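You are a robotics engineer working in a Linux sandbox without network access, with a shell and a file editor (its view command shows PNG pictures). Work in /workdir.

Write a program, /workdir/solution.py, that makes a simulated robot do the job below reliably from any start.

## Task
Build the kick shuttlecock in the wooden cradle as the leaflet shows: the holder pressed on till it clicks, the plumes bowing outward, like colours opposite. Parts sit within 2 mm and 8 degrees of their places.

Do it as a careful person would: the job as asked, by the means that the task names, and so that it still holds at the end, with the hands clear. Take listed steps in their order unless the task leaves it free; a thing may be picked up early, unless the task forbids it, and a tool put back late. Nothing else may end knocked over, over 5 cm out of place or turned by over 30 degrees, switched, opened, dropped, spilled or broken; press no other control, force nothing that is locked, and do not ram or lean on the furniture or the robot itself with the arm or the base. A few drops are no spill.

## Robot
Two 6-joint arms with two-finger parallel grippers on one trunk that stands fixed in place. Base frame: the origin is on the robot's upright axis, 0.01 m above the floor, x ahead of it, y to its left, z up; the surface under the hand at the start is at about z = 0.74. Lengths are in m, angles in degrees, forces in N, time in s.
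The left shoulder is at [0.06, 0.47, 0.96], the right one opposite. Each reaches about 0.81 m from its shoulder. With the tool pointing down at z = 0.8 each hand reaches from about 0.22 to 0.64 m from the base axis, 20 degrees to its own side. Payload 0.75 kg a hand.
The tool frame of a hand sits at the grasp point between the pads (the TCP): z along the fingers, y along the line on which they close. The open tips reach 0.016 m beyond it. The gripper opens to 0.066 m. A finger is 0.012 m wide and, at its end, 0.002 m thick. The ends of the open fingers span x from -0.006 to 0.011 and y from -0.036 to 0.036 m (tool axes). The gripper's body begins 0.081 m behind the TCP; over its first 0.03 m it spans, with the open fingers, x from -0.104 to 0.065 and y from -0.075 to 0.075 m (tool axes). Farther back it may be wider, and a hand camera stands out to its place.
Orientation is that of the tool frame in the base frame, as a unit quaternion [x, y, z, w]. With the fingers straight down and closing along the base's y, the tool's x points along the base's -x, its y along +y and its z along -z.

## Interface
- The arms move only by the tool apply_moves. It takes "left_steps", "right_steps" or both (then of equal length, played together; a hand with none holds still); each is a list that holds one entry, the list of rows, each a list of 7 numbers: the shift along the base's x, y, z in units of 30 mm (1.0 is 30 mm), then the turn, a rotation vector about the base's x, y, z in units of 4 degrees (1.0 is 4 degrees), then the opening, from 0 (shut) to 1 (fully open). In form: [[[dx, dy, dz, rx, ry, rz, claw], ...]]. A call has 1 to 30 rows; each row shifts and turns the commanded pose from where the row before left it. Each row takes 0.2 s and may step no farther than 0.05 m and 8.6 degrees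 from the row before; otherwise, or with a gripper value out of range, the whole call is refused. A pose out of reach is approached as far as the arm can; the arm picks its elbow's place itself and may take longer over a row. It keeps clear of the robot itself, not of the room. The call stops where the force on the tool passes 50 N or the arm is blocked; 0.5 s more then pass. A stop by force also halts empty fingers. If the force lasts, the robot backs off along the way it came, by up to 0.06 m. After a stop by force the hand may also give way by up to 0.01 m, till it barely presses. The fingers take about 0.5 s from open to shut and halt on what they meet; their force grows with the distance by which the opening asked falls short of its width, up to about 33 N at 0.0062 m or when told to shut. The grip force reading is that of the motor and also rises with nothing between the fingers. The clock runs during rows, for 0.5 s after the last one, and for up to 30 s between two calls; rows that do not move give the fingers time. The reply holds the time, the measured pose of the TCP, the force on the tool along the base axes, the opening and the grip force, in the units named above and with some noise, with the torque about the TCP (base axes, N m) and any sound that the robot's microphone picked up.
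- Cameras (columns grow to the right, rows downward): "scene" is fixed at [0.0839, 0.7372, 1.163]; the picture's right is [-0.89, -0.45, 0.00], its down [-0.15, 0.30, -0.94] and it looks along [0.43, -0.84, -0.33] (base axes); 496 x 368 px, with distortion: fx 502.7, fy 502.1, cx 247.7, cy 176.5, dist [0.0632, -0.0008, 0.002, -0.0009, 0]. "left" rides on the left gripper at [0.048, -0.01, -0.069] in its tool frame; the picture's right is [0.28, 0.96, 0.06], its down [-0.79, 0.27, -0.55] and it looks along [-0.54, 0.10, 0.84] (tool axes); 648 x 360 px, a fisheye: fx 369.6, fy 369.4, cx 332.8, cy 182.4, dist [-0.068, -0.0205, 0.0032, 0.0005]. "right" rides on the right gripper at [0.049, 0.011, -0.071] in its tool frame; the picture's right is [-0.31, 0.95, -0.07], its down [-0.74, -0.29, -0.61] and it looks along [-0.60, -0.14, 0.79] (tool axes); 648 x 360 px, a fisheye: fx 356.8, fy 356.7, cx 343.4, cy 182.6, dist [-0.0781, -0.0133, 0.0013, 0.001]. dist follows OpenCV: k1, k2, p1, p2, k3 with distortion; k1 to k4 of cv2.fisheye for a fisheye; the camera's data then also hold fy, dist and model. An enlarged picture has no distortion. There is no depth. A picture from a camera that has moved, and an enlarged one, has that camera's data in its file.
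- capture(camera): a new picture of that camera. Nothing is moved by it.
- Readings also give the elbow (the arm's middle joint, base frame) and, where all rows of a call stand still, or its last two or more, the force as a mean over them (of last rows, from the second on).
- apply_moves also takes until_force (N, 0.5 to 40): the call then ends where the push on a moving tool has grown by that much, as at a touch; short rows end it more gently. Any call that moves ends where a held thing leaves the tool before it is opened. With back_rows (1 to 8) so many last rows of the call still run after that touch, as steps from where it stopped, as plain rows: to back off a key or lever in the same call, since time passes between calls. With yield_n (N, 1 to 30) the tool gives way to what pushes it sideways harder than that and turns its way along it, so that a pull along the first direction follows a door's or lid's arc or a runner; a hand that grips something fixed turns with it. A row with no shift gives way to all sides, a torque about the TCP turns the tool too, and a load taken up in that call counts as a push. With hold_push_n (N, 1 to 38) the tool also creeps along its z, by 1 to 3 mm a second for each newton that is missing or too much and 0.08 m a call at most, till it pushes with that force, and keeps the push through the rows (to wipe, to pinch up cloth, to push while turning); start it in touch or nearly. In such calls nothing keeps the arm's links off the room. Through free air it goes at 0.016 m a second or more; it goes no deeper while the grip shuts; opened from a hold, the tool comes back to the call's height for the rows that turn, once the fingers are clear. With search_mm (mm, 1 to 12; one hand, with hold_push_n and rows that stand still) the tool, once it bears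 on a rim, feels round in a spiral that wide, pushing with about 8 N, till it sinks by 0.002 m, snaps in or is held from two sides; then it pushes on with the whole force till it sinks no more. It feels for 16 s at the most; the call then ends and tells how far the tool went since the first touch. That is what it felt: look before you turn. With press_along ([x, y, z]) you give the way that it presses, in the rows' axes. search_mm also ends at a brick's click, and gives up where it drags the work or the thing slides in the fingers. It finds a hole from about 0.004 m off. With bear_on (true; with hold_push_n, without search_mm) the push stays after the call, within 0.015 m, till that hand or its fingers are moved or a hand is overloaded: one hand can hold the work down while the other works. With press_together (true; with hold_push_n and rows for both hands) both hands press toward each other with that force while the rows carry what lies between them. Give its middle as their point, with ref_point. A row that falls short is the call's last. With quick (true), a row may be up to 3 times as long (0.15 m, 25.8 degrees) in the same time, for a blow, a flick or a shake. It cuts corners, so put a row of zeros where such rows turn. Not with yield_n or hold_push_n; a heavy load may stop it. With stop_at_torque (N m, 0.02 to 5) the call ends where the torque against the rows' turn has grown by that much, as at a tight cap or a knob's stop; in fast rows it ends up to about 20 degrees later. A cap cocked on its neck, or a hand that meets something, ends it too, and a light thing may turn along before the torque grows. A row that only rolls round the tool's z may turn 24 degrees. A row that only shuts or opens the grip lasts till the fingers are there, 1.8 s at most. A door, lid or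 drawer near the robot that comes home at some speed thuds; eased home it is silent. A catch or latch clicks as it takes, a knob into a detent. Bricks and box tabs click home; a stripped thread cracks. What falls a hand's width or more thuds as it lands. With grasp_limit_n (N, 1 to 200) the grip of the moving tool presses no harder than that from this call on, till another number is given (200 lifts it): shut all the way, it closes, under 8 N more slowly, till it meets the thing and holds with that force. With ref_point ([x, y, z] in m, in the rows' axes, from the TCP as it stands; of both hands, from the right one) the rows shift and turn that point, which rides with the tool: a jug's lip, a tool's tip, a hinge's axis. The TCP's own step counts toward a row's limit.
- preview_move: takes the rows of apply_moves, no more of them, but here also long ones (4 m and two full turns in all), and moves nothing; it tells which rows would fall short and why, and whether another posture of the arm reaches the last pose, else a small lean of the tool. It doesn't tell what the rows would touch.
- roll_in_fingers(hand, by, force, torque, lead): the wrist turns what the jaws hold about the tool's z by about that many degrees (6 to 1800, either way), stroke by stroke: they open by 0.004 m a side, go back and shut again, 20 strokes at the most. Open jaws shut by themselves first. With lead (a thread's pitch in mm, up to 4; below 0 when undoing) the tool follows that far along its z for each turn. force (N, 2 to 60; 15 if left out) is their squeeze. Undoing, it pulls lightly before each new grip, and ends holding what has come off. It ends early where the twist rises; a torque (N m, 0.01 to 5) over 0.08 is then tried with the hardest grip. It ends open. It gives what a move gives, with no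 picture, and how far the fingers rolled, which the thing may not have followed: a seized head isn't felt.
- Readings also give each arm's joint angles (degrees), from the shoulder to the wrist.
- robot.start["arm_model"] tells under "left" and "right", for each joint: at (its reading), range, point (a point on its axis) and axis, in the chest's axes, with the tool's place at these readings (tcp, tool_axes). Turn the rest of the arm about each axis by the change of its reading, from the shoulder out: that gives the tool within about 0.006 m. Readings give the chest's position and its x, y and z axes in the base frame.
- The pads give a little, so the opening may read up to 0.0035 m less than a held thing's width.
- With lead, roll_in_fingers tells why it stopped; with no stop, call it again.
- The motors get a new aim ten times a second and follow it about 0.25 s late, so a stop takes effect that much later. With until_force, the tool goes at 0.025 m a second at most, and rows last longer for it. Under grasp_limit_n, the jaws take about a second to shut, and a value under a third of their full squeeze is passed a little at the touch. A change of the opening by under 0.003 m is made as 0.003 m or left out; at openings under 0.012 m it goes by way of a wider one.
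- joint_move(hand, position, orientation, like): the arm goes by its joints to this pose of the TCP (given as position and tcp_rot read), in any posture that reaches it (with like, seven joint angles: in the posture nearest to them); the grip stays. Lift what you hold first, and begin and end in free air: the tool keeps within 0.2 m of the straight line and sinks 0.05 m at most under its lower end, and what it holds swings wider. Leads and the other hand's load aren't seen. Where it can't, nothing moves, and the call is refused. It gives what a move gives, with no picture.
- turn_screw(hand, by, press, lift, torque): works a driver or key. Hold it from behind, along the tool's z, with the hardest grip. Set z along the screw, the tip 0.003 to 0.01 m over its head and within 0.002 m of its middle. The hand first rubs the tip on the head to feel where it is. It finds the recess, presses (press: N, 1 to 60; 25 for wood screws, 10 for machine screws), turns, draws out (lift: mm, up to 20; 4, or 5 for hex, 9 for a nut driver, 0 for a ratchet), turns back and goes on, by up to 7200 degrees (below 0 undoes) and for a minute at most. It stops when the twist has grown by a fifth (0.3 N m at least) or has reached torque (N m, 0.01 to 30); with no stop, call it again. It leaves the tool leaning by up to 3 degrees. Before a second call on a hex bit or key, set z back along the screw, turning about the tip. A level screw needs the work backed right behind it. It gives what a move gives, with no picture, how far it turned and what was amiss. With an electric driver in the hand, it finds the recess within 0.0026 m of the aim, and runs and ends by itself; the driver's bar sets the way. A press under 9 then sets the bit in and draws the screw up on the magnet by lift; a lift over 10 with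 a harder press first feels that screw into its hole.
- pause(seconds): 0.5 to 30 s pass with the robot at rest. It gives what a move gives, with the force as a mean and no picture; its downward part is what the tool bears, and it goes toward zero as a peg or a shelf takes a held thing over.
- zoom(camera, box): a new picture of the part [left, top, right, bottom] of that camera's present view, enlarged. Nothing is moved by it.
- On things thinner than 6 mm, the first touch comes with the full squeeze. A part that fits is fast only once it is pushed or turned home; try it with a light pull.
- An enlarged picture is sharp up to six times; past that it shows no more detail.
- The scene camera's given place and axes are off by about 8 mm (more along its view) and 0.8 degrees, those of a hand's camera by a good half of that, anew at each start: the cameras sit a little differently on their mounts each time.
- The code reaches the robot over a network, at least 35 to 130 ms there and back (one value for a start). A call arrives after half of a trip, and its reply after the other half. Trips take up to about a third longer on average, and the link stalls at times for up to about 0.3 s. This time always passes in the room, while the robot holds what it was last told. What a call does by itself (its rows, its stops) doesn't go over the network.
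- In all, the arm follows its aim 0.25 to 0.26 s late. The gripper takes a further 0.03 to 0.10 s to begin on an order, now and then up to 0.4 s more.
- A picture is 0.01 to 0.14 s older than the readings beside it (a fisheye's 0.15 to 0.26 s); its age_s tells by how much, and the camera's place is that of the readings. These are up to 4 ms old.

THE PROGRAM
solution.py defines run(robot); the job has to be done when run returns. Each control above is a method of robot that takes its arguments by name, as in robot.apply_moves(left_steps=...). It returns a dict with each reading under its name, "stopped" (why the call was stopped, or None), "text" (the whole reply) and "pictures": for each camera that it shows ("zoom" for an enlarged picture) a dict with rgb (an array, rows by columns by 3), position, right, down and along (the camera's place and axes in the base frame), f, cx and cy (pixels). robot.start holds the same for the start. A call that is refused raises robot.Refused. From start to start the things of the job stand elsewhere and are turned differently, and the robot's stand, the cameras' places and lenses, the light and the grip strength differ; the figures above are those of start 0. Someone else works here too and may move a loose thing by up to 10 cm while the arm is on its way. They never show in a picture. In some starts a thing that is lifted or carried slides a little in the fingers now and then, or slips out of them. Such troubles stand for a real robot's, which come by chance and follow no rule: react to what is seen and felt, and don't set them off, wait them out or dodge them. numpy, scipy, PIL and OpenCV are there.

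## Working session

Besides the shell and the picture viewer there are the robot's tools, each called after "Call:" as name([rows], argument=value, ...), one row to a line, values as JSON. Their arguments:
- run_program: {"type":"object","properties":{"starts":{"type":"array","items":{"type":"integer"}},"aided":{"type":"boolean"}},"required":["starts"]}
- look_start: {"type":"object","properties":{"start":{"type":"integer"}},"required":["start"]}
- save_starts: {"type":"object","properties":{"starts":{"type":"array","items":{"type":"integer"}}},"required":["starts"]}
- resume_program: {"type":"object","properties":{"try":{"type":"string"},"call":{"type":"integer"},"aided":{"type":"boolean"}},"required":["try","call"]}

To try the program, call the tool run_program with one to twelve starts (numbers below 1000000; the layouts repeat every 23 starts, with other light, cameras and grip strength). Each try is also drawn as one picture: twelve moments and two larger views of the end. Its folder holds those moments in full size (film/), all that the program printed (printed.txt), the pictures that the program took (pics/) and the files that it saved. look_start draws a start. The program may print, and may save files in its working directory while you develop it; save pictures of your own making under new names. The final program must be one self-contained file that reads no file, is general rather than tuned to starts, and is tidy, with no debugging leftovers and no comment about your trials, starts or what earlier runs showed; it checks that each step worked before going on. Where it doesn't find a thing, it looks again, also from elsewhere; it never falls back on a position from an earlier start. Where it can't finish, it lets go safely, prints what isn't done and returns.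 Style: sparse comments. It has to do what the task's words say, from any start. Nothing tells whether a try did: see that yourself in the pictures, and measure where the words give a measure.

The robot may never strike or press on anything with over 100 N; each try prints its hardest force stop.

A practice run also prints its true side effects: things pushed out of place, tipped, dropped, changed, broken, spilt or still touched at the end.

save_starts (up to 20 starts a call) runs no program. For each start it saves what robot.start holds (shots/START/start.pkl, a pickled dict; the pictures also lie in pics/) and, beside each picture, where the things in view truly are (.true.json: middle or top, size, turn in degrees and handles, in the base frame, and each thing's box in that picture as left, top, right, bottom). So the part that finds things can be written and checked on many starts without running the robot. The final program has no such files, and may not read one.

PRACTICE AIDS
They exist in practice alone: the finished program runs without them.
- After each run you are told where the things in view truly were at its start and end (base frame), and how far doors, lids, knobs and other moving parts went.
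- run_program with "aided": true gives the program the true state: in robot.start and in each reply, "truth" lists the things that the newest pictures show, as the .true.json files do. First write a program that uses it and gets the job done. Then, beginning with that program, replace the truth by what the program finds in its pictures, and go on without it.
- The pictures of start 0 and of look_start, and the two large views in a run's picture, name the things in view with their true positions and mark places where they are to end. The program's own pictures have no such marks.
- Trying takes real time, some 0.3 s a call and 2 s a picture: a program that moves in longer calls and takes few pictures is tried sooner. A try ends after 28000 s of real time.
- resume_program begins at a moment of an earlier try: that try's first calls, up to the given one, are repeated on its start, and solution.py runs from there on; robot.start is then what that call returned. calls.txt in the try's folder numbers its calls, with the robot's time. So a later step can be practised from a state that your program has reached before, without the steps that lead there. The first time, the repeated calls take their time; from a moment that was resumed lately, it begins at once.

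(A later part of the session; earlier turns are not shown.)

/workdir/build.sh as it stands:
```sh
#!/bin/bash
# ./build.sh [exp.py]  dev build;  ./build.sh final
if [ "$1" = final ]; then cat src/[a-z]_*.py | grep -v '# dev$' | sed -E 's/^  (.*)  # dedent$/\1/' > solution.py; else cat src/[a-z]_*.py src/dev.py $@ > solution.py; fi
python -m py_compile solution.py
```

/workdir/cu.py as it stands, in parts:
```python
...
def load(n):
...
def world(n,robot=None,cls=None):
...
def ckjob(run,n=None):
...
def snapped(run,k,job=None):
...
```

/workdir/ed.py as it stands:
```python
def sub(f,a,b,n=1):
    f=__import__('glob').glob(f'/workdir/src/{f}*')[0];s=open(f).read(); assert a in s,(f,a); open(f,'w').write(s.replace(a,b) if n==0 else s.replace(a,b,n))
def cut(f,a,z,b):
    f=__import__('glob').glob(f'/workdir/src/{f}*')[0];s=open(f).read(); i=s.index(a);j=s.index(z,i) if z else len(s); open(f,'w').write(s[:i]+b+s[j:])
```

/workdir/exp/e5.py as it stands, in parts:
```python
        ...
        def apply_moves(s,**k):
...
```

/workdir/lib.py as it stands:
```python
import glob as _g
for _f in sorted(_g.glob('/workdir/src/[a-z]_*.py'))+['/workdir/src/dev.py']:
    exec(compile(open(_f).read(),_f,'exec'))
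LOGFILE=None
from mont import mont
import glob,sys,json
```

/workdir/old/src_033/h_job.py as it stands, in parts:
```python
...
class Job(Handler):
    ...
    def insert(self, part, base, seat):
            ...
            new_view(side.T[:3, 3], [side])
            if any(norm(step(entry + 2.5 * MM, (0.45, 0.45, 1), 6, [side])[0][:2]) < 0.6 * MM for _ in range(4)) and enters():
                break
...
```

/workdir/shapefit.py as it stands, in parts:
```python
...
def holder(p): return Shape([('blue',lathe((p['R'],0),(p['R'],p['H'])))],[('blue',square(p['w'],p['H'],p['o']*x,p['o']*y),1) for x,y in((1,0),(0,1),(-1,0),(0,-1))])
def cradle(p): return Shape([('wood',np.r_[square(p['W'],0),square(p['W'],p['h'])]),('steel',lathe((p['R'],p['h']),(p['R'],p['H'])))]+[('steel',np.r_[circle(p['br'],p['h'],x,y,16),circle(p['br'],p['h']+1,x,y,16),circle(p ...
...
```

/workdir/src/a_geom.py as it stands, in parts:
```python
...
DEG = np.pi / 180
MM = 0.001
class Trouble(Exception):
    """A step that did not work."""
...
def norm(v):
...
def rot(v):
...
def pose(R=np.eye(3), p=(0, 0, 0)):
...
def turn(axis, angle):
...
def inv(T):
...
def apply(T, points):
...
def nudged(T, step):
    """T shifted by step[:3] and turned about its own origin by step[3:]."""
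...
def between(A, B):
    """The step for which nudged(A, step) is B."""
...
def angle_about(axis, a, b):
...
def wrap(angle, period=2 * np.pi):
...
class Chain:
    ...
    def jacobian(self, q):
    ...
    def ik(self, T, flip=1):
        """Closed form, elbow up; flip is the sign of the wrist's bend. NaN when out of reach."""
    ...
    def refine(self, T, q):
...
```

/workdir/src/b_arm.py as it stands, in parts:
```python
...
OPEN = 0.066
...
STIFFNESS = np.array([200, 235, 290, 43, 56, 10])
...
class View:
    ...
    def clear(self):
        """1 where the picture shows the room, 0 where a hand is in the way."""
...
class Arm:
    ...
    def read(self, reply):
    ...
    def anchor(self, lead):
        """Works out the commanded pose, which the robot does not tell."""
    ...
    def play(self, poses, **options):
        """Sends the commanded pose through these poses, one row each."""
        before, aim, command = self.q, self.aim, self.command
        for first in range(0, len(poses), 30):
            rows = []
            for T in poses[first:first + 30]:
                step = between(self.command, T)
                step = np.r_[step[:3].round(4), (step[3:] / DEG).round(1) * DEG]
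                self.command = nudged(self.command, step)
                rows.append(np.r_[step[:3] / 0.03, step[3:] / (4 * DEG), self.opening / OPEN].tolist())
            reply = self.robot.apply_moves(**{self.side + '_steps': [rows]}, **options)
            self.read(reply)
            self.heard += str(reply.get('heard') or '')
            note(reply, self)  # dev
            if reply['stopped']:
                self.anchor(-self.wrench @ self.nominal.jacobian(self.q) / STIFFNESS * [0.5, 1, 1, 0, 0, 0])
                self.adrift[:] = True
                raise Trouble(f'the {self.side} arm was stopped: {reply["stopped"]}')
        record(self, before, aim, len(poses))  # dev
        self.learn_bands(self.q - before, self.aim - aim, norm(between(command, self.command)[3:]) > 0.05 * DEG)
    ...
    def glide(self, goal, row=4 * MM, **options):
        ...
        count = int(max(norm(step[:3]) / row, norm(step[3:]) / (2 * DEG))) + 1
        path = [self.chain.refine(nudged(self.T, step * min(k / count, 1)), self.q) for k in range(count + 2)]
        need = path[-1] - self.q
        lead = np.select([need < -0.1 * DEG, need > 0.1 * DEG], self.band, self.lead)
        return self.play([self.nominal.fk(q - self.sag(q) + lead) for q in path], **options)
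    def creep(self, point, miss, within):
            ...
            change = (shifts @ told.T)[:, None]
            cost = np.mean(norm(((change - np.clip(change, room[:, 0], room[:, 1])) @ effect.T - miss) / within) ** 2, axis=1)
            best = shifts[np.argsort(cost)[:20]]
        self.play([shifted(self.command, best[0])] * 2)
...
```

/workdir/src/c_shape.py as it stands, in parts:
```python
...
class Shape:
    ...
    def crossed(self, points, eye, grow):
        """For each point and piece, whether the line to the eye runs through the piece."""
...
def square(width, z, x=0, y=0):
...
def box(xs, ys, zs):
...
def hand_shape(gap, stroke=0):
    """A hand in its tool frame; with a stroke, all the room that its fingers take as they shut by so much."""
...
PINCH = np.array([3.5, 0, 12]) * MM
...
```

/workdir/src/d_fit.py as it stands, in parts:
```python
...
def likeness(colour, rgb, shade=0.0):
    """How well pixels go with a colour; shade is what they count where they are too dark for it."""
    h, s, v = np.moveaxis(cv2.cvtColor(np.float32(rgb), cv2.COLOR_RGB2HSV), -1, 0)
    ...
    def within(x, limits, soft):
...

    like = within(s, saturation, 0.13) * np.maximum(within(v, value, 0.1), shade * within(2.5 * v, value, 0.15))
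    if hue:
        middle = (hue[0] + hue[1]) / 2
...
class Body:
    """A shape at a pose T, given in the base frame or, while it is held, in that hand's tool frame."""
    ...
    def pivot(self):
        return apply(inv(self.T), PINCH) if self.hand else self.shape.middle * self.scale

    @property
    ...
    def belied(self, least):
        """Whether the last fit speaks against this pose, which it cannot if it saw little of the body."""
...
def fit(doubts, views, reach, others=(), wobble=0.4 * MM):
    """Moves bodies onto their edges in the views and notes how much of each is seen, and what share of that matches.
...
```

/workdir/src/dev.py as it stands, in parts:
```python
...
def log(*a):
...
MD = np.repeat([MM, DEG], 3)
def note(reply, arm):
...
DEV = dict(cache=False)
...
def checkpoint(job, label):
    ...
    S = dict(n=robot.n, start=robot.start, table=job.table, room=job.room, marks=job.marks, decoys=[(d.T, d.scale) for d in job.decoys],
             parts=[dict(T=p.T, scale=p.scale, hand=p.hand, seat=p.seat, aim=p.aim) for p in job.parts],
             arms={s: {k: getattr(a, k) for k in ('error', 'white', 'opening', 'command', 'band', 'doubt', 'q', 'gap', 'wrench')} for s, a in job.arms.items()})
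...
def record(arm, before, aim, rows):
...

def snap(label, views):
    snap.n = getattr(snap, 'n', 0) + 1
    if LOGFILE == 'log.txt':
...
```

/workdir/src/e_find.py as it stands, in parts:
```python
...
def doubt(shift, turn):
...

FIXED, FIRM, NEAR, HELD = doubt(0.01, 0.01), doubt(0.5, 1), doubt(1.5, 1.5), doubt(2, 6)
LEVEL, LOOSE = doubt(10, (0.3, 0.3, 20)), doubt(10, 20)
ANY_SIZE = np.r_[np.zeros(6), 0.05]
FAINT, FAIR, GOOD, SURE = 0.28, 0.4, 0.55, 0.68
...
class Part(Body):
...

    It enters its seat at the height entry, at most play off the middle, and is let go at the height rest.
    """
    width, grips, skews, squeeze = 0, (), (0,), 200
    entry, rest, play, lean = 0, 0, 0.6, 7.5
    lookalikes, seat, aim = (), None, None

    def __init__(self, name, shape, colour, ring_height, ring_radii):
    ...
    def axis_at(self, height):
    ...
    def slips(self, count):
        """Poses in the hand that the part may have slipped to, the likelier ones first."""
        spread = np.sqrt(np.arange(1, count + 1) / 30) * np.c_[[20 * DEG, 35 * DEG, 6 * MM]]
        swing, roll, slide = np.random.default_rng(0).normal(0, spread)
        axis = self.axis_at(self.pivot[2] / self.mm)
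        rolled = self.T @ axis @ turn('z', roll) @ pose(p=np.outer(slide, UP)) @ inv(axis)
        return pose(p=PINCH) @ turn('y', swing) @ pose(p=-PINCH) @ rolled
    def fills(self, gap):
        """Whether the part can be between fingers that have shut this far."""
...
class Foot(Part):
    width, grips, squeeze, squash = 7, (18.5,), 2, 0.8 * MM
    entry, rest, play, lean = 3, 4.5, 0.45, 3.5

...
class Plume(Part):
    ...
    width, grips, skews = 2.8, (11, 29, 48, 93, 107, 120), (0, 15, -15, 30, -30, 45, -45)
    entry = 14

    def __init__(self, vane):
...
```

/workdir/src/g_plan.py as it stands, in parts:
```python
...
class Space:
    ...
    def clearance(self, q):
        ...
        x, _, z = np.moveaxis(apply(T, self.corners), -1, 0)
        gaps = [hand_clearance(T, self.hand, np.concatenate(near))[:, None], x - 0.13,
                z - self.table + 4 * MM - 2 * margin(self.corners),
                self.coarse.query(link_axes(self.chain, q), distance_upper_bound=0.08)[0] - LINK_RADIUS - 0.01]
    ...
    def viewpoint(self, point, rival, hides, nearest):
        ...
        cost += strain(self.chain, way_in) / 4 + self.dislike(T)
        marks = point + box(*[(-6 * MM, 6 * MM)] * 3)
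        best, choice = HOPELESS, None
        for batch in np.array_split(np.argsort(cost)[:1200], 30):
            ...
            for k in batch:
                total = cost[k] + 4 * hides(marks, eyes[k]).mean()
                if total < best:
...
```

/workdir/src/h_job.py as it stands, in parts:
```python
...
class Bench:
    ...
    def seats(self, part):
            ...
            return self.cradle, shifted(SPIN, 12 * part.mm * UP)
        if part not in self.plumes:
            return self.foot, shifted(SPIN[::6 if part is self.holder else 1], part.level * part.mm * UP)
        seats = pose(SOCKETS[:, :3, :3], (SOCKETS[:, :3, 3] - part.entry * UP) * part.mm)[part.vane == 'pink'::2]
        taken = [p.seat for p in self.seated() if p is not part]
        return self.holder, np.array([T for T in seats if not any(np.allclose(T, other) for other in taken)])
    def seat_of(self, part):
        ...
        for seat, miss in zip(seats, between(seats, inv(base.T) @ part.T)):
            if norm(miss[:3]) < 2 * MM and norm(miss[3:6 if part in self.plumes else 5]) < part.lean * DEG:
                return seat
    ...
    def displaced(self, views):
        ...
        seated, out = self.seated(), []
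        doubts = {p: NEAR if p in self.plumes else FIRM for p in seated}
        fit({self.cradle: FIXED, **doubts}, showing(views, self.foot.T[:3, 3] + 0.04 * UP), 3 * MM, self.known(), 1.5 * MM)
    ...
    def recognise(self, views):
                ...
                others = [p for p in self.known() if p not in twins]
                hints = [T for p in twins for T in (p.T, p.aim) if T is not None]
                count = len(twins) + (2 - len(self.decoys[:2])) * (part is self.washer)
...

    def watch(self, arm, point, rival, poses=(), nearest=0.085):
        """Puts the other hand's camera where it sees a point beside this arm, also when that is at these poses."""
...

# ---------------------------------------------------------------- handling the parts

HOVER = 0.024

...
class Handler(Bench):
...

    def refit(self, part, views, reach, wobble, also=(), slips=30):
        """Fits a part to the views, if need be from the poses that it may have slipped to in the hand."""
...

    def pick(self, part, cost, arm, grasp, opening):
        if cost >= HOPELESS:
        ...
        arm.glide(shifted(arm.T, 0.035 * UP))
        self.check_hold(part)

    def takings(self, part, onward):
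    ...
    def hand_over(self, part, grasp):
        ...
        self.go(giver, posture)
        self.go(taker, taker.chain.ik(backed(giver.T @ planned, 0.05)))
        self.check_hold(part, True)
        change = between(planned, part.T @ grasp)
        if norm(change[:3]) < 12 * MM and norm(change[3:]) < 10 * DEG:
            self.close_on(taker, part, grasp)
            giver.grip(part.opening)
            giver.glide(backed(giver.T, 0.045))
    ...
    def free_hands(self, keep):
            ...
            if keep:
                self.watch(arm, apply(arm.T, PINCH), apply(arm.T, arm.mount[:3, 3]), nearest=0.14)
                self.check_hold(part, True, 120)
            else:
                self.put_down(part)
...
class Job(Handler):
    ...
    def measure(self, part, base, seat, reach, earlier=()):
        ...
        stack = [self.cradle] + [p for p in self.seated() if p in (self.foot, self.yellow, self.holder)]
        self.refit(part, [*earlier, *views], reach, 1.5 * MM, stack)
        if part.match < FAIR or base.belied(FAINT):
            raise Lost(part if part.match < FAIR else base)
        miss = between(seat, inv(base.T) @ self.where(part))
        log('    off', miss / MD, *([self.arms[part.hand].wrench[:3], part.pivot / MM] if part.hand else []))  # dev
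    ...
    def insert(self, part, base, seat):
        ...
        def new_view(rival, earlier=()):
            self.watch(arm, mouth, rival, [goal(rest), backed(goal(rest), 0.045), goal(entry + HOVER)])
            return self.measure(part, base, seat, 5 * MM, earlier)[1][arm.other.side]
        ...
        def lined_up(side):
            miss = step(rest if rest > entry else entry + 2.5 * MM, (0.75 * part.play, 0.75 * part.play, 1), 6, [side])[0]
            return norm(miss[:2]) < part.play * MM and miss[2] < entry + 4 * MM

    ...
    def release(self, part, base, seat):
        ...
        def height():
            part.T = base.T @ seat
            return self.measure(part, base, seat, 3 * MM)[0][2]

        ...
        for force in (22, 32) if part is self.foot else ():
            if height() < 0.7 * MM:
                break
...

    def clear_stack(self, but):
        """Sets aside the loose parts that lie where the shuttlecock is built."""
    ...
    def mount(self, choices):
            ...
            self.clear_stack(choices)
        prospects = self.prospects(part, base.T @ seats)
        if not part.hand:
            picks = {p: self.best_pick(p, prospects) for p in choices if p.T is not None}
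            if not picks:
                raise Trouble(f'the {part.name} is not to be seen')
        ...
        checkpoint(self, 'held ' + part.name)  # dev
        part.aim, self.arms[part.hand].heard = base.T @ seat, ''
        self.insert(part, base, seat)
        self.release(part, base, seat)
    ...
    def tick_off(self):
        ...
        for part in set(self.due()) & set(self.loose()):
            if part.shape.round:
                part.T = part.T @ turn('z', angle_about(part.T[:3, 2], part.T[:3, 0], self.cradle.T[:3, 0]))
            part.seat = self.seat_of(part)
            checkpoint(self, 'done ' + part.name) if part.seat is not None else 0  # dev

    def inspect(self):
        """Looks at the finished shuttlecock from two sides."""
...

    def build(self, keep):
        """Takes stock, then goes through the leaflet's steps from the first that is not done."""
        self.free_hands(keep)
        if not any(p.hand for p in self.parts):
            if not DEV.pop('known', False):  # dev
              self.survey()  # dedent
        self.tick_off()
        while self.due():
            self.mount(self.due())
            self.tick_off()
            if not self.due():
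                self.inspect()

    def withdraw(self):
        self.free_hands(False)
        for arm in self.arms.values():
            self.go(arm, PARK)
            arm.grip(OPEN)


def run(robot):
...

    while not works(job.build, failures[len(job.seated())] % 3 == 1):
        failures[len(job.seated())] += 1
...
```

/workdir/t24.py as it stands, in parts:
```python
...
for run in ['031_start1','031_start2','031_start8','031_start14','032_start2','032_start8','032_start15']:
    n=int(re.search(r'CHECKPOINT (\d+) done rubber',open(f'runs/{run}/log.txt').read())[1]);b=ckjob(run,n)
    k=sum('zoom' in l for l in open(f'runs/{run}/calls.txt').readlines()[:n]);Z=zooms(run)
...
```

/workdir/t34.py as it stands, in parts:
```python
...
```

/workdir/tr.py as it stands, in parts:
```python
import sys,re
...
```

```bash
cd /workdir && cat > t42.py <<'E'
exec(open('cu.py').read())
import re
for run in sys.argv[1:]:
    job=ckjob(run)
    for m in re.finditer(r'refit (\w+) plume ([\d.]+) ([\d.]+) (\d+) (\d+) \[\] .*#(\d+)',open(f'runs/{run}/log.txt').read()):
        k=int(m[6]);job,V,before=snapped(run,k,job);p=[p for p in job.parts if p.hand][0];T0=before[job.parts.index(p)];p.T=T0
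        S=p.slips(16);wob=np.array([.01,1.5])[:len(V)]*MM;res={}
        def f(T,r): p.T=T;fit({p:HELD},V,r*MM,job.known(),wob);return p.merit,p.match,p.T
        for r in (5,10,20): res[r]=[f(T,r) for T in [T0,*S]]
        best=max((x for r in res.values() for x in r),key=lambda x:x[0]);d=between(pose(),inv(T0)@best[2])[3:]/DEG
        print(run[9:],k,len(V),f'was {m[3][:4]} best {best[1]:.2f}/{m[4]} h{p.pivot[2]/p.mm:.0f}',d.round(),*[''.join('#' if x[0]>best[0]-.04 else '.' for x in r) for r in res.values()],flush=True)
E
export OMP_NUM_THREADS=1; python t42.py 034_start{2,6} > /tmp/a.txt & python t42.py 034_start{14,15}; wait; cat /tmp/a.txt
```

```text
14 79 1 was 0.86 best 0.87/95 h42 [-0. -1.  1.] #######..#..#.#.. #######..#..#.#.. #######..#..#.#..
14 90 1 was 0.70 best 0.73/87 h45 [-0. -1. -4.] ######....###.#.. ######....###.#.# ######....###.#.#
14 91 2 was 0.82 best 0.83/215 h44 [0. 0. 1.] #######.....#.#.. #######...###.#.. ########..###.#..
14 96 2 was 0.78 best 0.79/115 h3 [ 0. -0.  1.] #######.......#.. ########.#..#.#.. ########.#..#.#..
14 97 2 was 0.72 best 0.76/92 h2 [ 0. -1. -2.] ######........#.. ######..###...#.. #######.###...#..
14 102 2 was 0.62 best 0.66/136 h42 [-2.  0.  1.] ###..#......#.... #####....#....#.. #.##..#.##.##.#..
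14 109 2 was 0.60 best 0.61/306 h43 [ 2. -0.  3.] #######.#..##.#.. #######.##.##.#.# #############.#.#
14 120 1 was 0.79 best 0.80/65 h22 [0. 0. 1.] ########....#.#.. ########....#.#.. ########....#.#..
14 121 2 was 0.71 best 0.72/215 h26 [-1. -1. -2.] ####.#........#.. ######.....#..#.. #######.#.##..#.#
14 126 2 was 0.75 best 0.76/267 h115 [ 1.  0. -0.] ###...........#.. #####.........#.. #########...#.#..
14 137 1 was 0.76 best 0.80/61 h20 [ 2.  1. 27.] #######.......#.. #######.......#.. #######.......#..
14 138 2 was 0.26 best 0.37/131 h22 [  3.  -4. -11.] .....#........... ..#..#....##..... ####.#.#..##.....
14 139 2 was 0.75 best 0.76/275 h20 [-2. -3. -4.] ####.#......#.#.. ######...#..#.#.. #######..#.##.##.
14 140 2 was 0.54 best 0.57/99 h22 [-0.  1.  2.] #######.......#.. ####.#.##.....#.. ####.#.##.....#..
14 145 2 was 0.67 best 0.68/146 h86 [ 1.  0. -1.] ###.#............ ####.#........#.. ######........#..
14 146 2 was 0.70 best 0.70/51 h84 [ 1. -0. -3.] ####.#........#.. ####........#.... ####.#...........
14 151 2 was 0.66 best 0.68/82 h116 [-1.  3.  3.] ######......#.#.. ######....###.#.. ######.#..###.#..
15 65 1 was 0.70 best 0.71/78 h41 [ -1.   0. -18.] ####.#.#....#.#.. ####.#.#....#.#.. ####.#.#....#.#..
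15 76 1 was 0.77 best 0.78/34 h21 [ 0. -0.  2.] #######.......#.. #######.......#.. #######.......#..
15 77 2 was 0.74 best 0.75/90 h23 [-1. -1. -3.] ####.#........#.. ####.#.....#.##.. ####.#.......##..
15 82 2 was 0.71 best 0.71/129 h87 [-1. -0. -1.] ####.#.##...#.#.. ####.#.##..##.#.. ####.#.##..##.#..
15 96 1 was 0.61 best 0.64/40 h41 [-3. -8.  6.] ##########.##.#.. ##########.##.#.. ##########.##.#..
15 107 1 was 0.58 best 0.60/19 h114 [ 17.  -0. -25.] ###..#......###.. ###..#.......##.. ###..#.......##..
15 118 1 was 0.78 best 0.78/125 h42 [1. 0. 0.] ######......#.#.. ######.#.#.##.#.. ##########.##.###
15 119 2 was 0.74 best 0.74/194 h43 [ 0.  1. -0.] ######......#.#.. ######......#.#.. ##########..#.#..
15 124 2 was 0.69 best 0.69/181 h2 [-1. -1.  3.] ###.#.......#.... ######......#.#.. #########..##.#..
15 125 2 was 0.71 best 0.71/151 h4 [ 1.  3. -2.] ##.##.#.......#.. ########.#....#.. ########.##...#..
15 130 2 was 0.65 best 0.66/154 h102 [ 0. -3. -0.] ####............. ####............. ...#.............
2 61 1 was 0.19 best 0.52/42 h39 [ 28.   2. -15.] ................. .............#... .............#...
2 62 2 was 0.61 best 0.70/164 h43 [4. 1. 1.] ....#.#.....#.... ....#.#.......... ...##.#..........
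2 75 1 was 0.69 best 0.78/45 h22 [  9.  -0. -15.] .##....#..###..## .##..#.#..###..## .##..#.#..###..##
2 76 2 was 0.80 best 0.82/137 h20 [ 0.  2. 11.] #######.......#.. #######.......#.. #######.......#..
2 81 2 was 0.83 best 0.84/147 h40 [ 1. -1.  1.] #########...#.#.. #########...#.#.. #########...#.#..
6 70 1 was 0.79 best 0.79/129 h42 [ 2. -0.  3.] ####.#.#...##.#.. ##########.##.#.# ###############.#
6 82 1 was 0.84 best 0.84/169 h45 [ 6. -1. 33.] ....#.#..#....#.. #######..#....#.. #######.##....#..
6 83 2 was 0.77 best 0.79/345 h47 [ 0.  0. -1.] #######....##.#.# #############.### #############.###
6 88 2 was 0.15 best 0.79/212 h8 [-1. -1. -1.] #####..#......... #########...#.#.. #########..##.#.#
6 89 2 was 0.36 best 0.79/232 h7 [-2. -2. -1.] #####.###........ ##########....#.. #############.#.#
6 90 2 was 0.71 best 0.72/137 h2 [ 2.  2. -3.] ####............. ####.#.#...##.#.. ####.#.#...##.#..
6 95 2 was 0.73 best 0.75/235 h45 [ 1. -1. -2.] ####.#.....##.#.. ####.#.##..##.### ####.#.##.#######
6 109 1 was 0.56 best 0.72/125 h42 [-2.  0. -3.] .##.............. ####...#......... .###.............
6 116 1 was 0.53 best 0.70/152 h43 [-1. -1.  1.] ...#..........#.. ...#..........#.. ...#....#.....#..
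6 121 2 was 0.72 best 0.74/331 h45 [ 0. -0.  1.] #######.#...#.#.. #######.#..##.#.. #########.###.##.
6 129 1 was 0.64 best 0.66/124 h112 [ 3.  1. -5.] ####....#...#.#.. #####..##..##.#.. ####...##..##.#..
6 148 1 was 0.37 best 0.52/14 h100 [-5. -4. -5.] .#............... .#............... .................
6 160 1 was 0.36 best 0.42/13 h114 [-17.   0.  -0.] .......#......... .......#......... .......#.........
6 181 1 was 0.4 best 0.26/11 h114 [-17.   4.  -5.] #####..##..#..#.. #####..##..#..#.. #####..##..#..#..
6 203 1 was 0.70 best 0.70/105 h40 [ 4. -2. 14.] ...##.#.......#.. ...##.#.......#.. ...##.#.......#..
```

```bash
cd /workdir && cat > /tmp/e.py <<'E'
from ed import *
# arm
cut('b_','''        before, aim, command = self.q, self.aim, self.command
''','''        record(self''','''        before, aim, command = self.q, self.aim, self.command
        for first in range(0, len(poses), 30):
            rows, told = [], self.command
            for T in poses[first:first + 30]:
                step = between(told, T)
                step = np.r_[step[:3].round(4), (step[3:] / DEG).round(1) * DEG]
                told = nudged(told, step)
                rows.append(np.r_[step[:3] / 0.03, step[3:] / (4 * DEG), self.opening / OPEN].tolist())
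            reply = self.robot.apply_moves(**{self.side + '_steps': [rows]}, **options)
            self.read(reply)
            self.command, self.heard = told, self.heard + str(reply.get('heard') or '')
            note(reply, self)  # dev
            if reply['stopped'] or 'out of reach' in reply['text'] or np.abs(self.lead).max() > 12 * DEG:
                self.anchor(-self.wrench @ self.nominal.jacobian(self.q) / STIFFNESS * [0.5, 1, 1, 0, 0, 0])
                self.adrift[:] = True
                raise Trouble(f'the {self.side} arm was stopped: {reply["stopped"] or "out of reach"}')
''')
sub('b_','''        path = [self.chain.refine(nudged(self.T, step * min(k / count, 1)), self.q) for k in range(count + 2)]
        need = path[-1] - self.q
''','''        path = [self.q]
        for T in nudged(self.T, np.outer(np.r_[1:count + 1, count] / count, step)):
            path.append(self.chain.refine(T, path[-1]))
        if np.abs(np.diff(path, axis=0)).max() > 20 * DEG:
            raise Trouble(f'a straight way is out of the {self.side} arm\\'s reach')
        need = path[-1] - self.q
''')
sub('b_','''            cost = np.mean(norm(((change - np.clip(change, room[:, 0], room[:, 1])) @ effect.T - miss) / within) ** 2, axis=1)
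''','''            errors = ((change - np.clip(change, room[:, 0], room[:, 1])) @ effect.T - miss) / within
            cost = np.sum(errors.var(1) + 4 * errors.mean(1) ** 2, axis=1)
''')
# fit
sub('d_','''shade is what they count where they are too dark for it."""''','''shade is what they count if only shadow or glare explains them."""''')
sub('d_','''    like = within(s, saturation, 0.13) * np.maximum(within(v, value, 0.1), shade * within(2.5 * v, value, 0.15))
''','''    lit, shaded = within(v, value, 0.1), within(2.5 * v, value, 0.15)
    like = np.maximum(within(s, saturation, 0.13) * lit, shade * within(s, saturation, 0.28) * np.maximum(lit, shaded))
''')
sub('d_','''        return apply(inv(self.T), PINCH) if self.hand else self.shape.middle * self.scale
''','''        """The point at which the body is pinched or stands, else its middle."""
        return apply(inv(self.T), PINCH) if self.hand else self.shape.middle * self.scale * (self.T[2, 2] < 0.9)
''')
# parts
sub('e_','''    lookalikes, seat, aim = (), None, None
''','''    lookalikes, wobbles, seat, aims = (), [(0, 0, 0)], None, ()
''')
sub('e_','''    entry = 14
''','''    entry, wobbles = 14, [(0, 4, 0), (3, 4, 0), (-3, 4, 0), (0, 0, 0)]
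''')
sub('e_','entry, rest, play, lean = 3, 4.5, 0.45, 3.5','entry, rest, lean = 3, 4.5, 3.5')
sub('e_','entry, rest, play, lean = 0, 0, 0.6, 7.5','entry, rest, lean = 0, 0, 8')
sub('e_','It enters its seat at the height entry, at most play off the middle, and is let go at the height rest.','It enters its seat at the height entry, is let go at the height rest and then tips by one of its wobbles.')
sub('e_',"@ turn('z', roll) @","@ turn('z', roll * (not self.shape.round)) @")
sub('e_','FIXED, FIRM, NEAR, HELD = doubt(0.01, 0.01), doubt(0.5, 1), doubt(1.5, 1.5), doubt(2, 6)\nLEVEL, LOOSE = doubt(10, (0.3, 0.3, 20)), doubt(10, 20)',
 'FIXED, FIRM, NEAR, HELD = doubt(0.01, 0.01), doubt(0.5, 1), doubt(1.5, 1.5), doubt(2, 6)\nSEATED, LEVEL, LOOSE = doubt((0.7, 0.7, 2), 3), doubt(10, (0.3, 0.3, 20)), doubt(10, 20)')
# plan
sub('g_','''[:, None], x - 0.13,
                z - self.table''','''[:, None], off_trunk,
                z - self.table''')
sub('g_','''        gaps = [hand_clearance(T''','''        off_trunk = np.maximum(x - 0.17, np.minimum(z - 0.91, x - 0.14))
        gaps = [hand_clearance(T''')
sub('g_','''        marks = point + box(*[(-6 * MM, 6 * MM)] * 3)
''','')
sub('g_','cost[k] + 4 * hides(marks, eyes[k]).mean()','cost[k] + 6 * hides(eyes[k]).mean()')
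# job
sub('h_','norm(miss[:3]) < 2 * MM and norm','max(norm(miss[:2]), abs(miss[2])) < 2 * MM and norm')
sub('h_','doubts = {p: NEAR if p in self.plumes else FIRM for p in seated}','doubts = {p: SEATED if p in self.plumes else FIRM / 3 for p in seated}')
sub('h_','for T in (p.T, p.aim) if','for T in (p.T, *p.aims) if')
cut('h_','    def watch(','''

# ---------------------------------------------------------------- handling''','''    def watch(self, part, point, rival, poses, nearest):
        """Puts the free hand's camera where it sees a held part at the first of these tool poses, clear of all of them."""
        arm = self.arms[part.hand]
        postures = [q for q in (arm.q, *arm.chain.ik(np.array(poses))) if not np.isnan(q).any()]
        screens = [Body(hand_shape(round(arm.gap, 3)), poses[0])] + [p for p in self.plumes if p.seat is not None]
        heights = np.linspace(0, 1, 12) ** 2 * 2 * part.shape.middle[2] / MM
        marks = np.r_[apply(poses[0] @ part.T, [part.axis_at(h)[:3, 3] for h in heights]), point + square(12, 0) * MM]
        room = cKDTree(self.room)

        def hides(eye):
            hidden = room.query(np.linspace(marks, eye, 40), distance_upper_bound=4 * MM)[0].min(0) < 1
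            for body in screens:
                local = apply(inv(body.T), np.r_[marks, [eye]]) / body.scale
                hidden |= body.shape.crossed(local[:-1], local[-1], 2.5 * MM).any(1)
            return hidden

        self.spread(arm.other, OPEN)
        space = self.space(arm.other, beside=np.concatenate([arm_points(arm, q) for q in postures]))
        self.go(arm.other, space.viewpoint(point, rival, hides, nearest))
''')
cut('h_','    def refit(','    def pick(','''    def refit(self, part, views, reach, wobble, starts, stack=()):
        """Fits a part and the stack to the views; where the part matches badly, it is tried from other starts too."""
        doubts = {part: HELD if part.hand else SEATED, **{p: FIXED if p is self.cradle else FIRM for p in stack}}
        first, best, choice = {p: p.T for p in doubts}, -1, None
        for k, T in enumerate([part.T, *starts]):
            for p in doubts:
                p.T = T if p is part else first[p]
            fit(doubts, views, (10 + k % 2 * 10) * MM if k else reach, self.known(), wobble)
            if part.merit > best:
                best, choice = part.merit + 0.05, {p: (p.T, p.match, p.seen) for p in doubts}
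            if choice[part][1] > SURE - k / 300:
                break
        for p in doubts:
            p.T, p.match, p.seen = choice[p]
        log('  refit', part.name, part.match, round(part.seen), k, np.array([p.match for p in stack]), np.ravel([v.shift / MM for v in views]).round(1), snap(part.name, views, doubts if k else None, wobble))  # dev

    def check_hold(self, part, watched=False):
        """Finds how a part lies in the fingers, from more sides while that is not clear."""
        arm, expected = self.arms[part.hand], part.T
        views = [self.look_at(a, part) for a in (arm, arm.other)[:1 + watched]]
        while part.fills(arm.gap):
            self.refit(part, views, 5 * MM, np.array([0.01, 1.5, 1.5])[:len(views)] * MM, part.slips((1, 30, 120)[len(views) - 1]))
            log('  hold', arm.gap / MM, between(expected, part.T) / MD, 'pinch', part.pivot / MM)  # dev
            if part.merit > (GOOD, 0.47, FAINT)[len(views) - 1] and part.match > FAIR:
                return
            if len(views) == 3:
                break
            part.T = expected
            self.watch(part, self.skin(part).mean(0), views[-1].T[:3, 3], [arm.T], 0.14)
            views.append(self.look_at(arm.other, part))
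        raise Lost(part)

''')
sub('e_','np.sqrt(np.arange(1, count + 1) / 30)','np.sqrt(np.arange(count) / 40)')
sub('h_','''            self.close_on(taker, part, grasp)
''','''            self.go(taker, taker.chain.ik(backed(giver.T @ planned, 0.05)))
            self.close_on(taker, part, grasp)
''')
sub('h_','''                self.watch(arm, apply(arm.T, PINCH), apply(arm.T, arm.mount[:3, 3]), nearest=0.14)
                self.check_hold(part, True, 120)
''','''                self.check_hold(part)
''')
sub('h_','''        self.refit(part, [*earlier, *views], reach, 1.5 * MM, stack)
        if part.match < FAIR or base.belied(FAINT):
            raise Lost(part if part.match < FAIR else base)
''','''        self.refit(part, [*earlier, *views], reach, 1.5 * MM, part.slips(20) if part.hand else part.aims, stack)
        if part.match < FAIR or part.hand and not part.fills(self.arms[part.hand].gap):
            raise Lost(part)
        if base.belied(FAINT):
            raise Lost(base)
''')
sub('h_','self.watch(arm, mouth, rival, [goal(rest), backed(goal(rest), 0.045), goal(entry + HOVER)])','self.watch(part, mouth, rival, [goal(entry), goal(rest), backed(goal(rest), 0.045), goal(entry + HOVER)], 0.085)')
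sub('h_','(0.75 * part.play, 0.75 * part.play, 1)','(0.45, 0.45, 1)')
sub('h_','norm(miss[:2]) < part.play * MM','norm(miss[:2]) < 0.6 * MM')
sub('h_','            part.T = base.T @ seat\n','            part.T = part.aims[0]\n')
sub('h_','height() < 0.7 * MM','height() < 1.2 * MM')
sub('h_',"        part.aim, self.arms[part.hand].heard = base.T @ seat, ''\n","        part.aims, self.arms[part.hand].heard = base.T @ seat @ pose(rot(np.radians(part.wobbles))), ''\n")
cut('h_','    def clear_stack(','        prospects = self.prospects(','''    def in_the_way(self):
        """The loose parts that lie where the shuttlecock is built."""
        return [p for p in self.loose() if norm(self.skin(p)[:, :2] - self.cradle.T[:2, 3]).min() < 21 * p.mm]

    def set_aside(self, part):
        self.pick(part, *self.best_pick(part, {arm: grasps(part).held_cost for arm in self.arms.values()}))
        self.put_down(part)
        self.survey()

    def mount(self, choices):
        """Puts one of these like parts in its place; the far socket is filled before the near one."""
        base, seats = self.seats(choices[0])
        seats = seats[seats[:, 0, 3] > seats[:, 0, 3].max() - MM]
        part = max(choices, key=lambda p: bool(p.hand))
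''')
sub('h_','''            picks = {p: self.best_pick(p, prospects) for p in choices if p.T is not None}
''','''            choices = [p for p in choices if p in self.in_the_way()] or choices
            picks = {p: self.best_pick(p, prospects) for p in choices if p.T is not None}
''')
sub('h_','''            if part.shape.round:
                part.T = part.T @ turn('z', angle_about(part.T[:3, 2], part.T[:3, 0], self.cradle.T[:3, 0]))
''','''            if part not in self.plumes:
                yaw = angle_about(part.T[:3, 2], part.T[:3, 0], self.cradle.T[:3, 0])
                part.T = part.T @ turn('z', yaw if part.shape.round else yaw - wrap(yaw, np.pi / 2))
''')
cut('h_','    def inspect(','    def withdraw(','''    def build(self, keep):
        """Takes stock, goes through the leaflet's steps from the first that is not done, and takes stock again."""
        self.free_hands(keep)
        if not any(p.hand for p in self.parts):
            if not DEV.pop('known', False):  # dev
              self.survey()  # dedent
            self.tick_off()
            for part in self.order:
                if part in self.in_the_way() and part not in self.due():
                    self.set_aside(part)
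        if self.due():
            while self.due():
                self.mount(self.due())
                self.tick_off()
            self.survey()
            self.tick_off()
        for part in self.due():
            raise Trouble(f'the {part.name} has not stayed in its place')

''')
sub('h_','failures[len(job.seated())] % 3 == 1','failures[len(job.seated())] % 3 > 0')
sub('dev','aim=p.aim','aims=p.aims')
sub('dev','''def snap(label, views):
''','''def snap(label, views, doubts=None, wobble=0):
    if doubts:
        keep = {p: (p.T, p.match, p.seen) for p in doubts}
        fit({p: FIXED for p in doubts}, views, 3 * MM, snap.job.known(), wobble)
        for p in doubts: p.T, p.match, p.seen = keep[p]
''')
E
PYTHONPATH=. python /tmp/e.py && ./build.sh && cat > t43.py <<'E'
exec(open('cu.py').read())
import re
LOGFILE='/tmp/x.log';tiles=[]
_snap=snap
def snap(*a): return ''
for run in sys.argv[1:]:
    job=ckjob(run)
    for m in re.finditer(r'refit (\w+) plume [\d.]+ ([\d.]+) (\d+) 0 \[0.*#(\d+)',open(f'runs/{run}/log.txt').read()):
        k=int(m[4]);S=pickle.load(open(f'runs/{run}/s{k:03d}.pkl','rb'))
        if any(p['hand'] for p in S['parts']): continue
        job,V,before=snapped(run,k,job)
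        for p,T in zip(job.parts,before): p.T=T
        p=min([p for p in job.plumes if p.seat is None and p.T is not None and p.vane==m[1]],key=lambda p:norm(between(job.seats(p)[1],inv(job.holder.T)@p.T)).min())
        seat=inv(job.holder.T)@p.T;p.aims=p.T@pose(rot(np.radians(p.wobbles)));p.T=p.aims[0]
        job.refit(p,V,3*MM,1.5*MM,p.aims,[job.cradle,job.foot,job.yellow,job.holder])
        print(run[9:],k,'was',m[2][:4],f'{p.match:.2f}/{p.seen:.0f}',(between(pose(),inv(job.holder.T@seat)@p.T)/MD).round(1))
E
export OMP_NUM_THREADS=1; python t43.py 034_start{2,6} > /tmp/a.txt & python t43.py 034_start{14,15}; wait; cat /tmp/a.txt
```

```text
Traceback (most recent call last):
Traceback (most recent call last):
  File "/workdir/t43.py", line 1, in <module>
    exec(open('cu.py').read())
    ~~~~^^^^^^^^^^^^^^^^^^^^^^
  File "<string>", line 1, in <module>
  File "<string>", line 3, in <module>
  File "/workdir/src/e_find.py", line 10, in <module>
    SEATED, LEVEL, LOOSE = doubt((0.7, 0.7, 2), 3), doubt(10, (0.3, 0.3, 20)), doubt(10, 20)
                           ~~~~~^^^^^^^^^^^^^^^^^^
  File "/workdir/src/e_find.py", line 6, in doubt
    return np.r_[shift * MM * np.ones(3), turn * np.full(3, DEG), 1e-5]
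                 ~~~~~~^~~~
TypeError: can't multiply sequence by non-int of type 'float'
  File "/workdir/t43.py", line 1, in <module>
    exec(open('cu.py').read())
    ~~~~^^^^^^^^^^^^^^^^^^^^^^
  File "<string>", line 1, in <module>
  File "<string>", line 3, in <module>
  File "/workdir/src/e_find.py", line 10, in <module>
    SEATED, LEVEL, LOOSE = doubt((0.7, 0.7, 2), 3), doubt(10, (0.3, 0.3, 20)), doubt(10, 20)
                           ~~~~~^^^^^^^^^^^^^^^^^^
  File "/workdir/src/e_find.py", line 6, in doubt
    return np.r_[shift * MM * np.ones(3), turn * np.full(3, DEG), 1e-5]
                 ~~~~~~^~~~
TypeError: can't multiply sequence by non-int of type 'float'
```

```bash
cd /workdir && sed -i 's/shift \* MM \* np.ones(3)/shift * np.full(3, MM)/' src/e_find.py; export OMP_NUM_THREADS=1; python t43.py 034_start{2,6} > /tmp/a.txt & python t43.py 034_start{14,15}; wait; cat /tmp/a.txt;  (python t34.py 0 7 8 > /tmp/a.txt 2>&1 &  python t34.py 12 16 9 > /tmp/b.txt 2>&1; wait); cat /tmp/a.txt /tmp/b.txt
```

```text
14 85 was 0.77 0.78/313 [-0.2  0.3 -0.2  1.2  3.9 -0.9]
14 115 was 0.79 0.80/243 [-0.6  0.2  0.   0.2  4.1  0.8]
14 132 was 0.64 0.64/362 [-0.6  0.2 -0.2 -0.   4.2 -0.4]
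14 162 was 0.72 0.74/317 [-0.3  0.4  0.1  2.8  3.9 -0.1]
15 71 was 0.75 0.76/287 [-0.9  0.2  0.  -0.6  4.2 -0.9]
15 88 was 0.23 0.77/200 [-0.5  0.7  0.1  4.3  4.  -0.4]
15 102 was 0.74 0.77/180 [ 0.5 -0.4 -0.  -0.2  3.8 -3.7]
15 113 was 0.66 0.77/247 [-0.  -0.2 -0.1 -0.3  2.1  0.5]
15 143 was 0.44 0.70/347 [-0.4  0.1  0.1  0.4  3.9 -0.5]
2 69 was 0.30 0.78/329 [-0.2  0.4 -0.2  1.7  3.5 -1.1]
2 87 was 0.78 0.78/291 [-0.5 -0.3  0.3 -2.7  4.2 -0.6]
6 76 was 0.47 0.80/341 [-0.4  0.4 -0.2  0.7  3.8 -1. ]
6 103 was 0.41 0.73/257 [-0.3 -0.2 -0.1 -3.7  3.8 -1.3]
6 142 was 0.49 0.69/267 [-0.4  0.1  0.3 -2.   3.6 -1.6]
6 154 was 0.69 0.69/129 [-0.  -0.1 -0.2  1.   4.1 -1.7]
6 175 was 0.69 0.76/258 [-0.1 -0.2 -0.2 -3.8  4.2  0.7]
6 187 was 0.23 0.70/218 [-0.4  0.  -0.2 -0.4  3.8 -0.1]
0 32s 0.001 [0.1 0.  0.  0.  0.1 0.  0.  0.1 0.1 0. ] [79, 82, 78, 84, 87, 85, 84, 83, 64, 86] 2 -45
7 30s -0.000 [0.1 0.1 0.  0.1 0.1 0.1 3.  0.1 0.1 0. ] [72, 83, 82, 84, 82, 67, 59, 82, 80, 86] 2 0
8 28s -0.000 [0.3 0.1 0.1 0.1 0.  0.2 0.1 0.1 0.2 0.1] [81, 84, 81, 88, 87, 71, 62, 85, 82, 86] 2 0
12 26s -0.001 [0.4 0.1 0.2 0.  0.1 0.  0.1 0.3 0.1 0.1] [73, 85, 82, 82, 87, 66, 70, 85, 82, 85] 2 0
16 29s -0.001 [0.3 0.1 0.2 0.2 0.1 0.2 0.3 0.1 0.1 0.1] [72, 71, 81, 84, 74, 79, 62, 82, 80, 85] 2 0
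9 24s 0.001 [0.3 0.  0.1 0.2 0.1 0.  0.1 0.2 0.  0.1] [73, 82, 82, 73, 85, 76, 75, 83, 83, 85] 2 0
```

```bash
cd /workdir
OMP_NUM_THREADS=1 python - <<'E'
import sys;sys.argv=['x']
exec(open('mock.py').read())
Bench.survey=lambda s:None
b=world(2);LOGFILE='/tmp/x.log';b.build(False);b.withdraw();print(len(b.seated()))
E
sed -i 's/^LIMIT = .*/LIMIT = 3000/' src/dev.py; ./build.sh
```

```text
9
```

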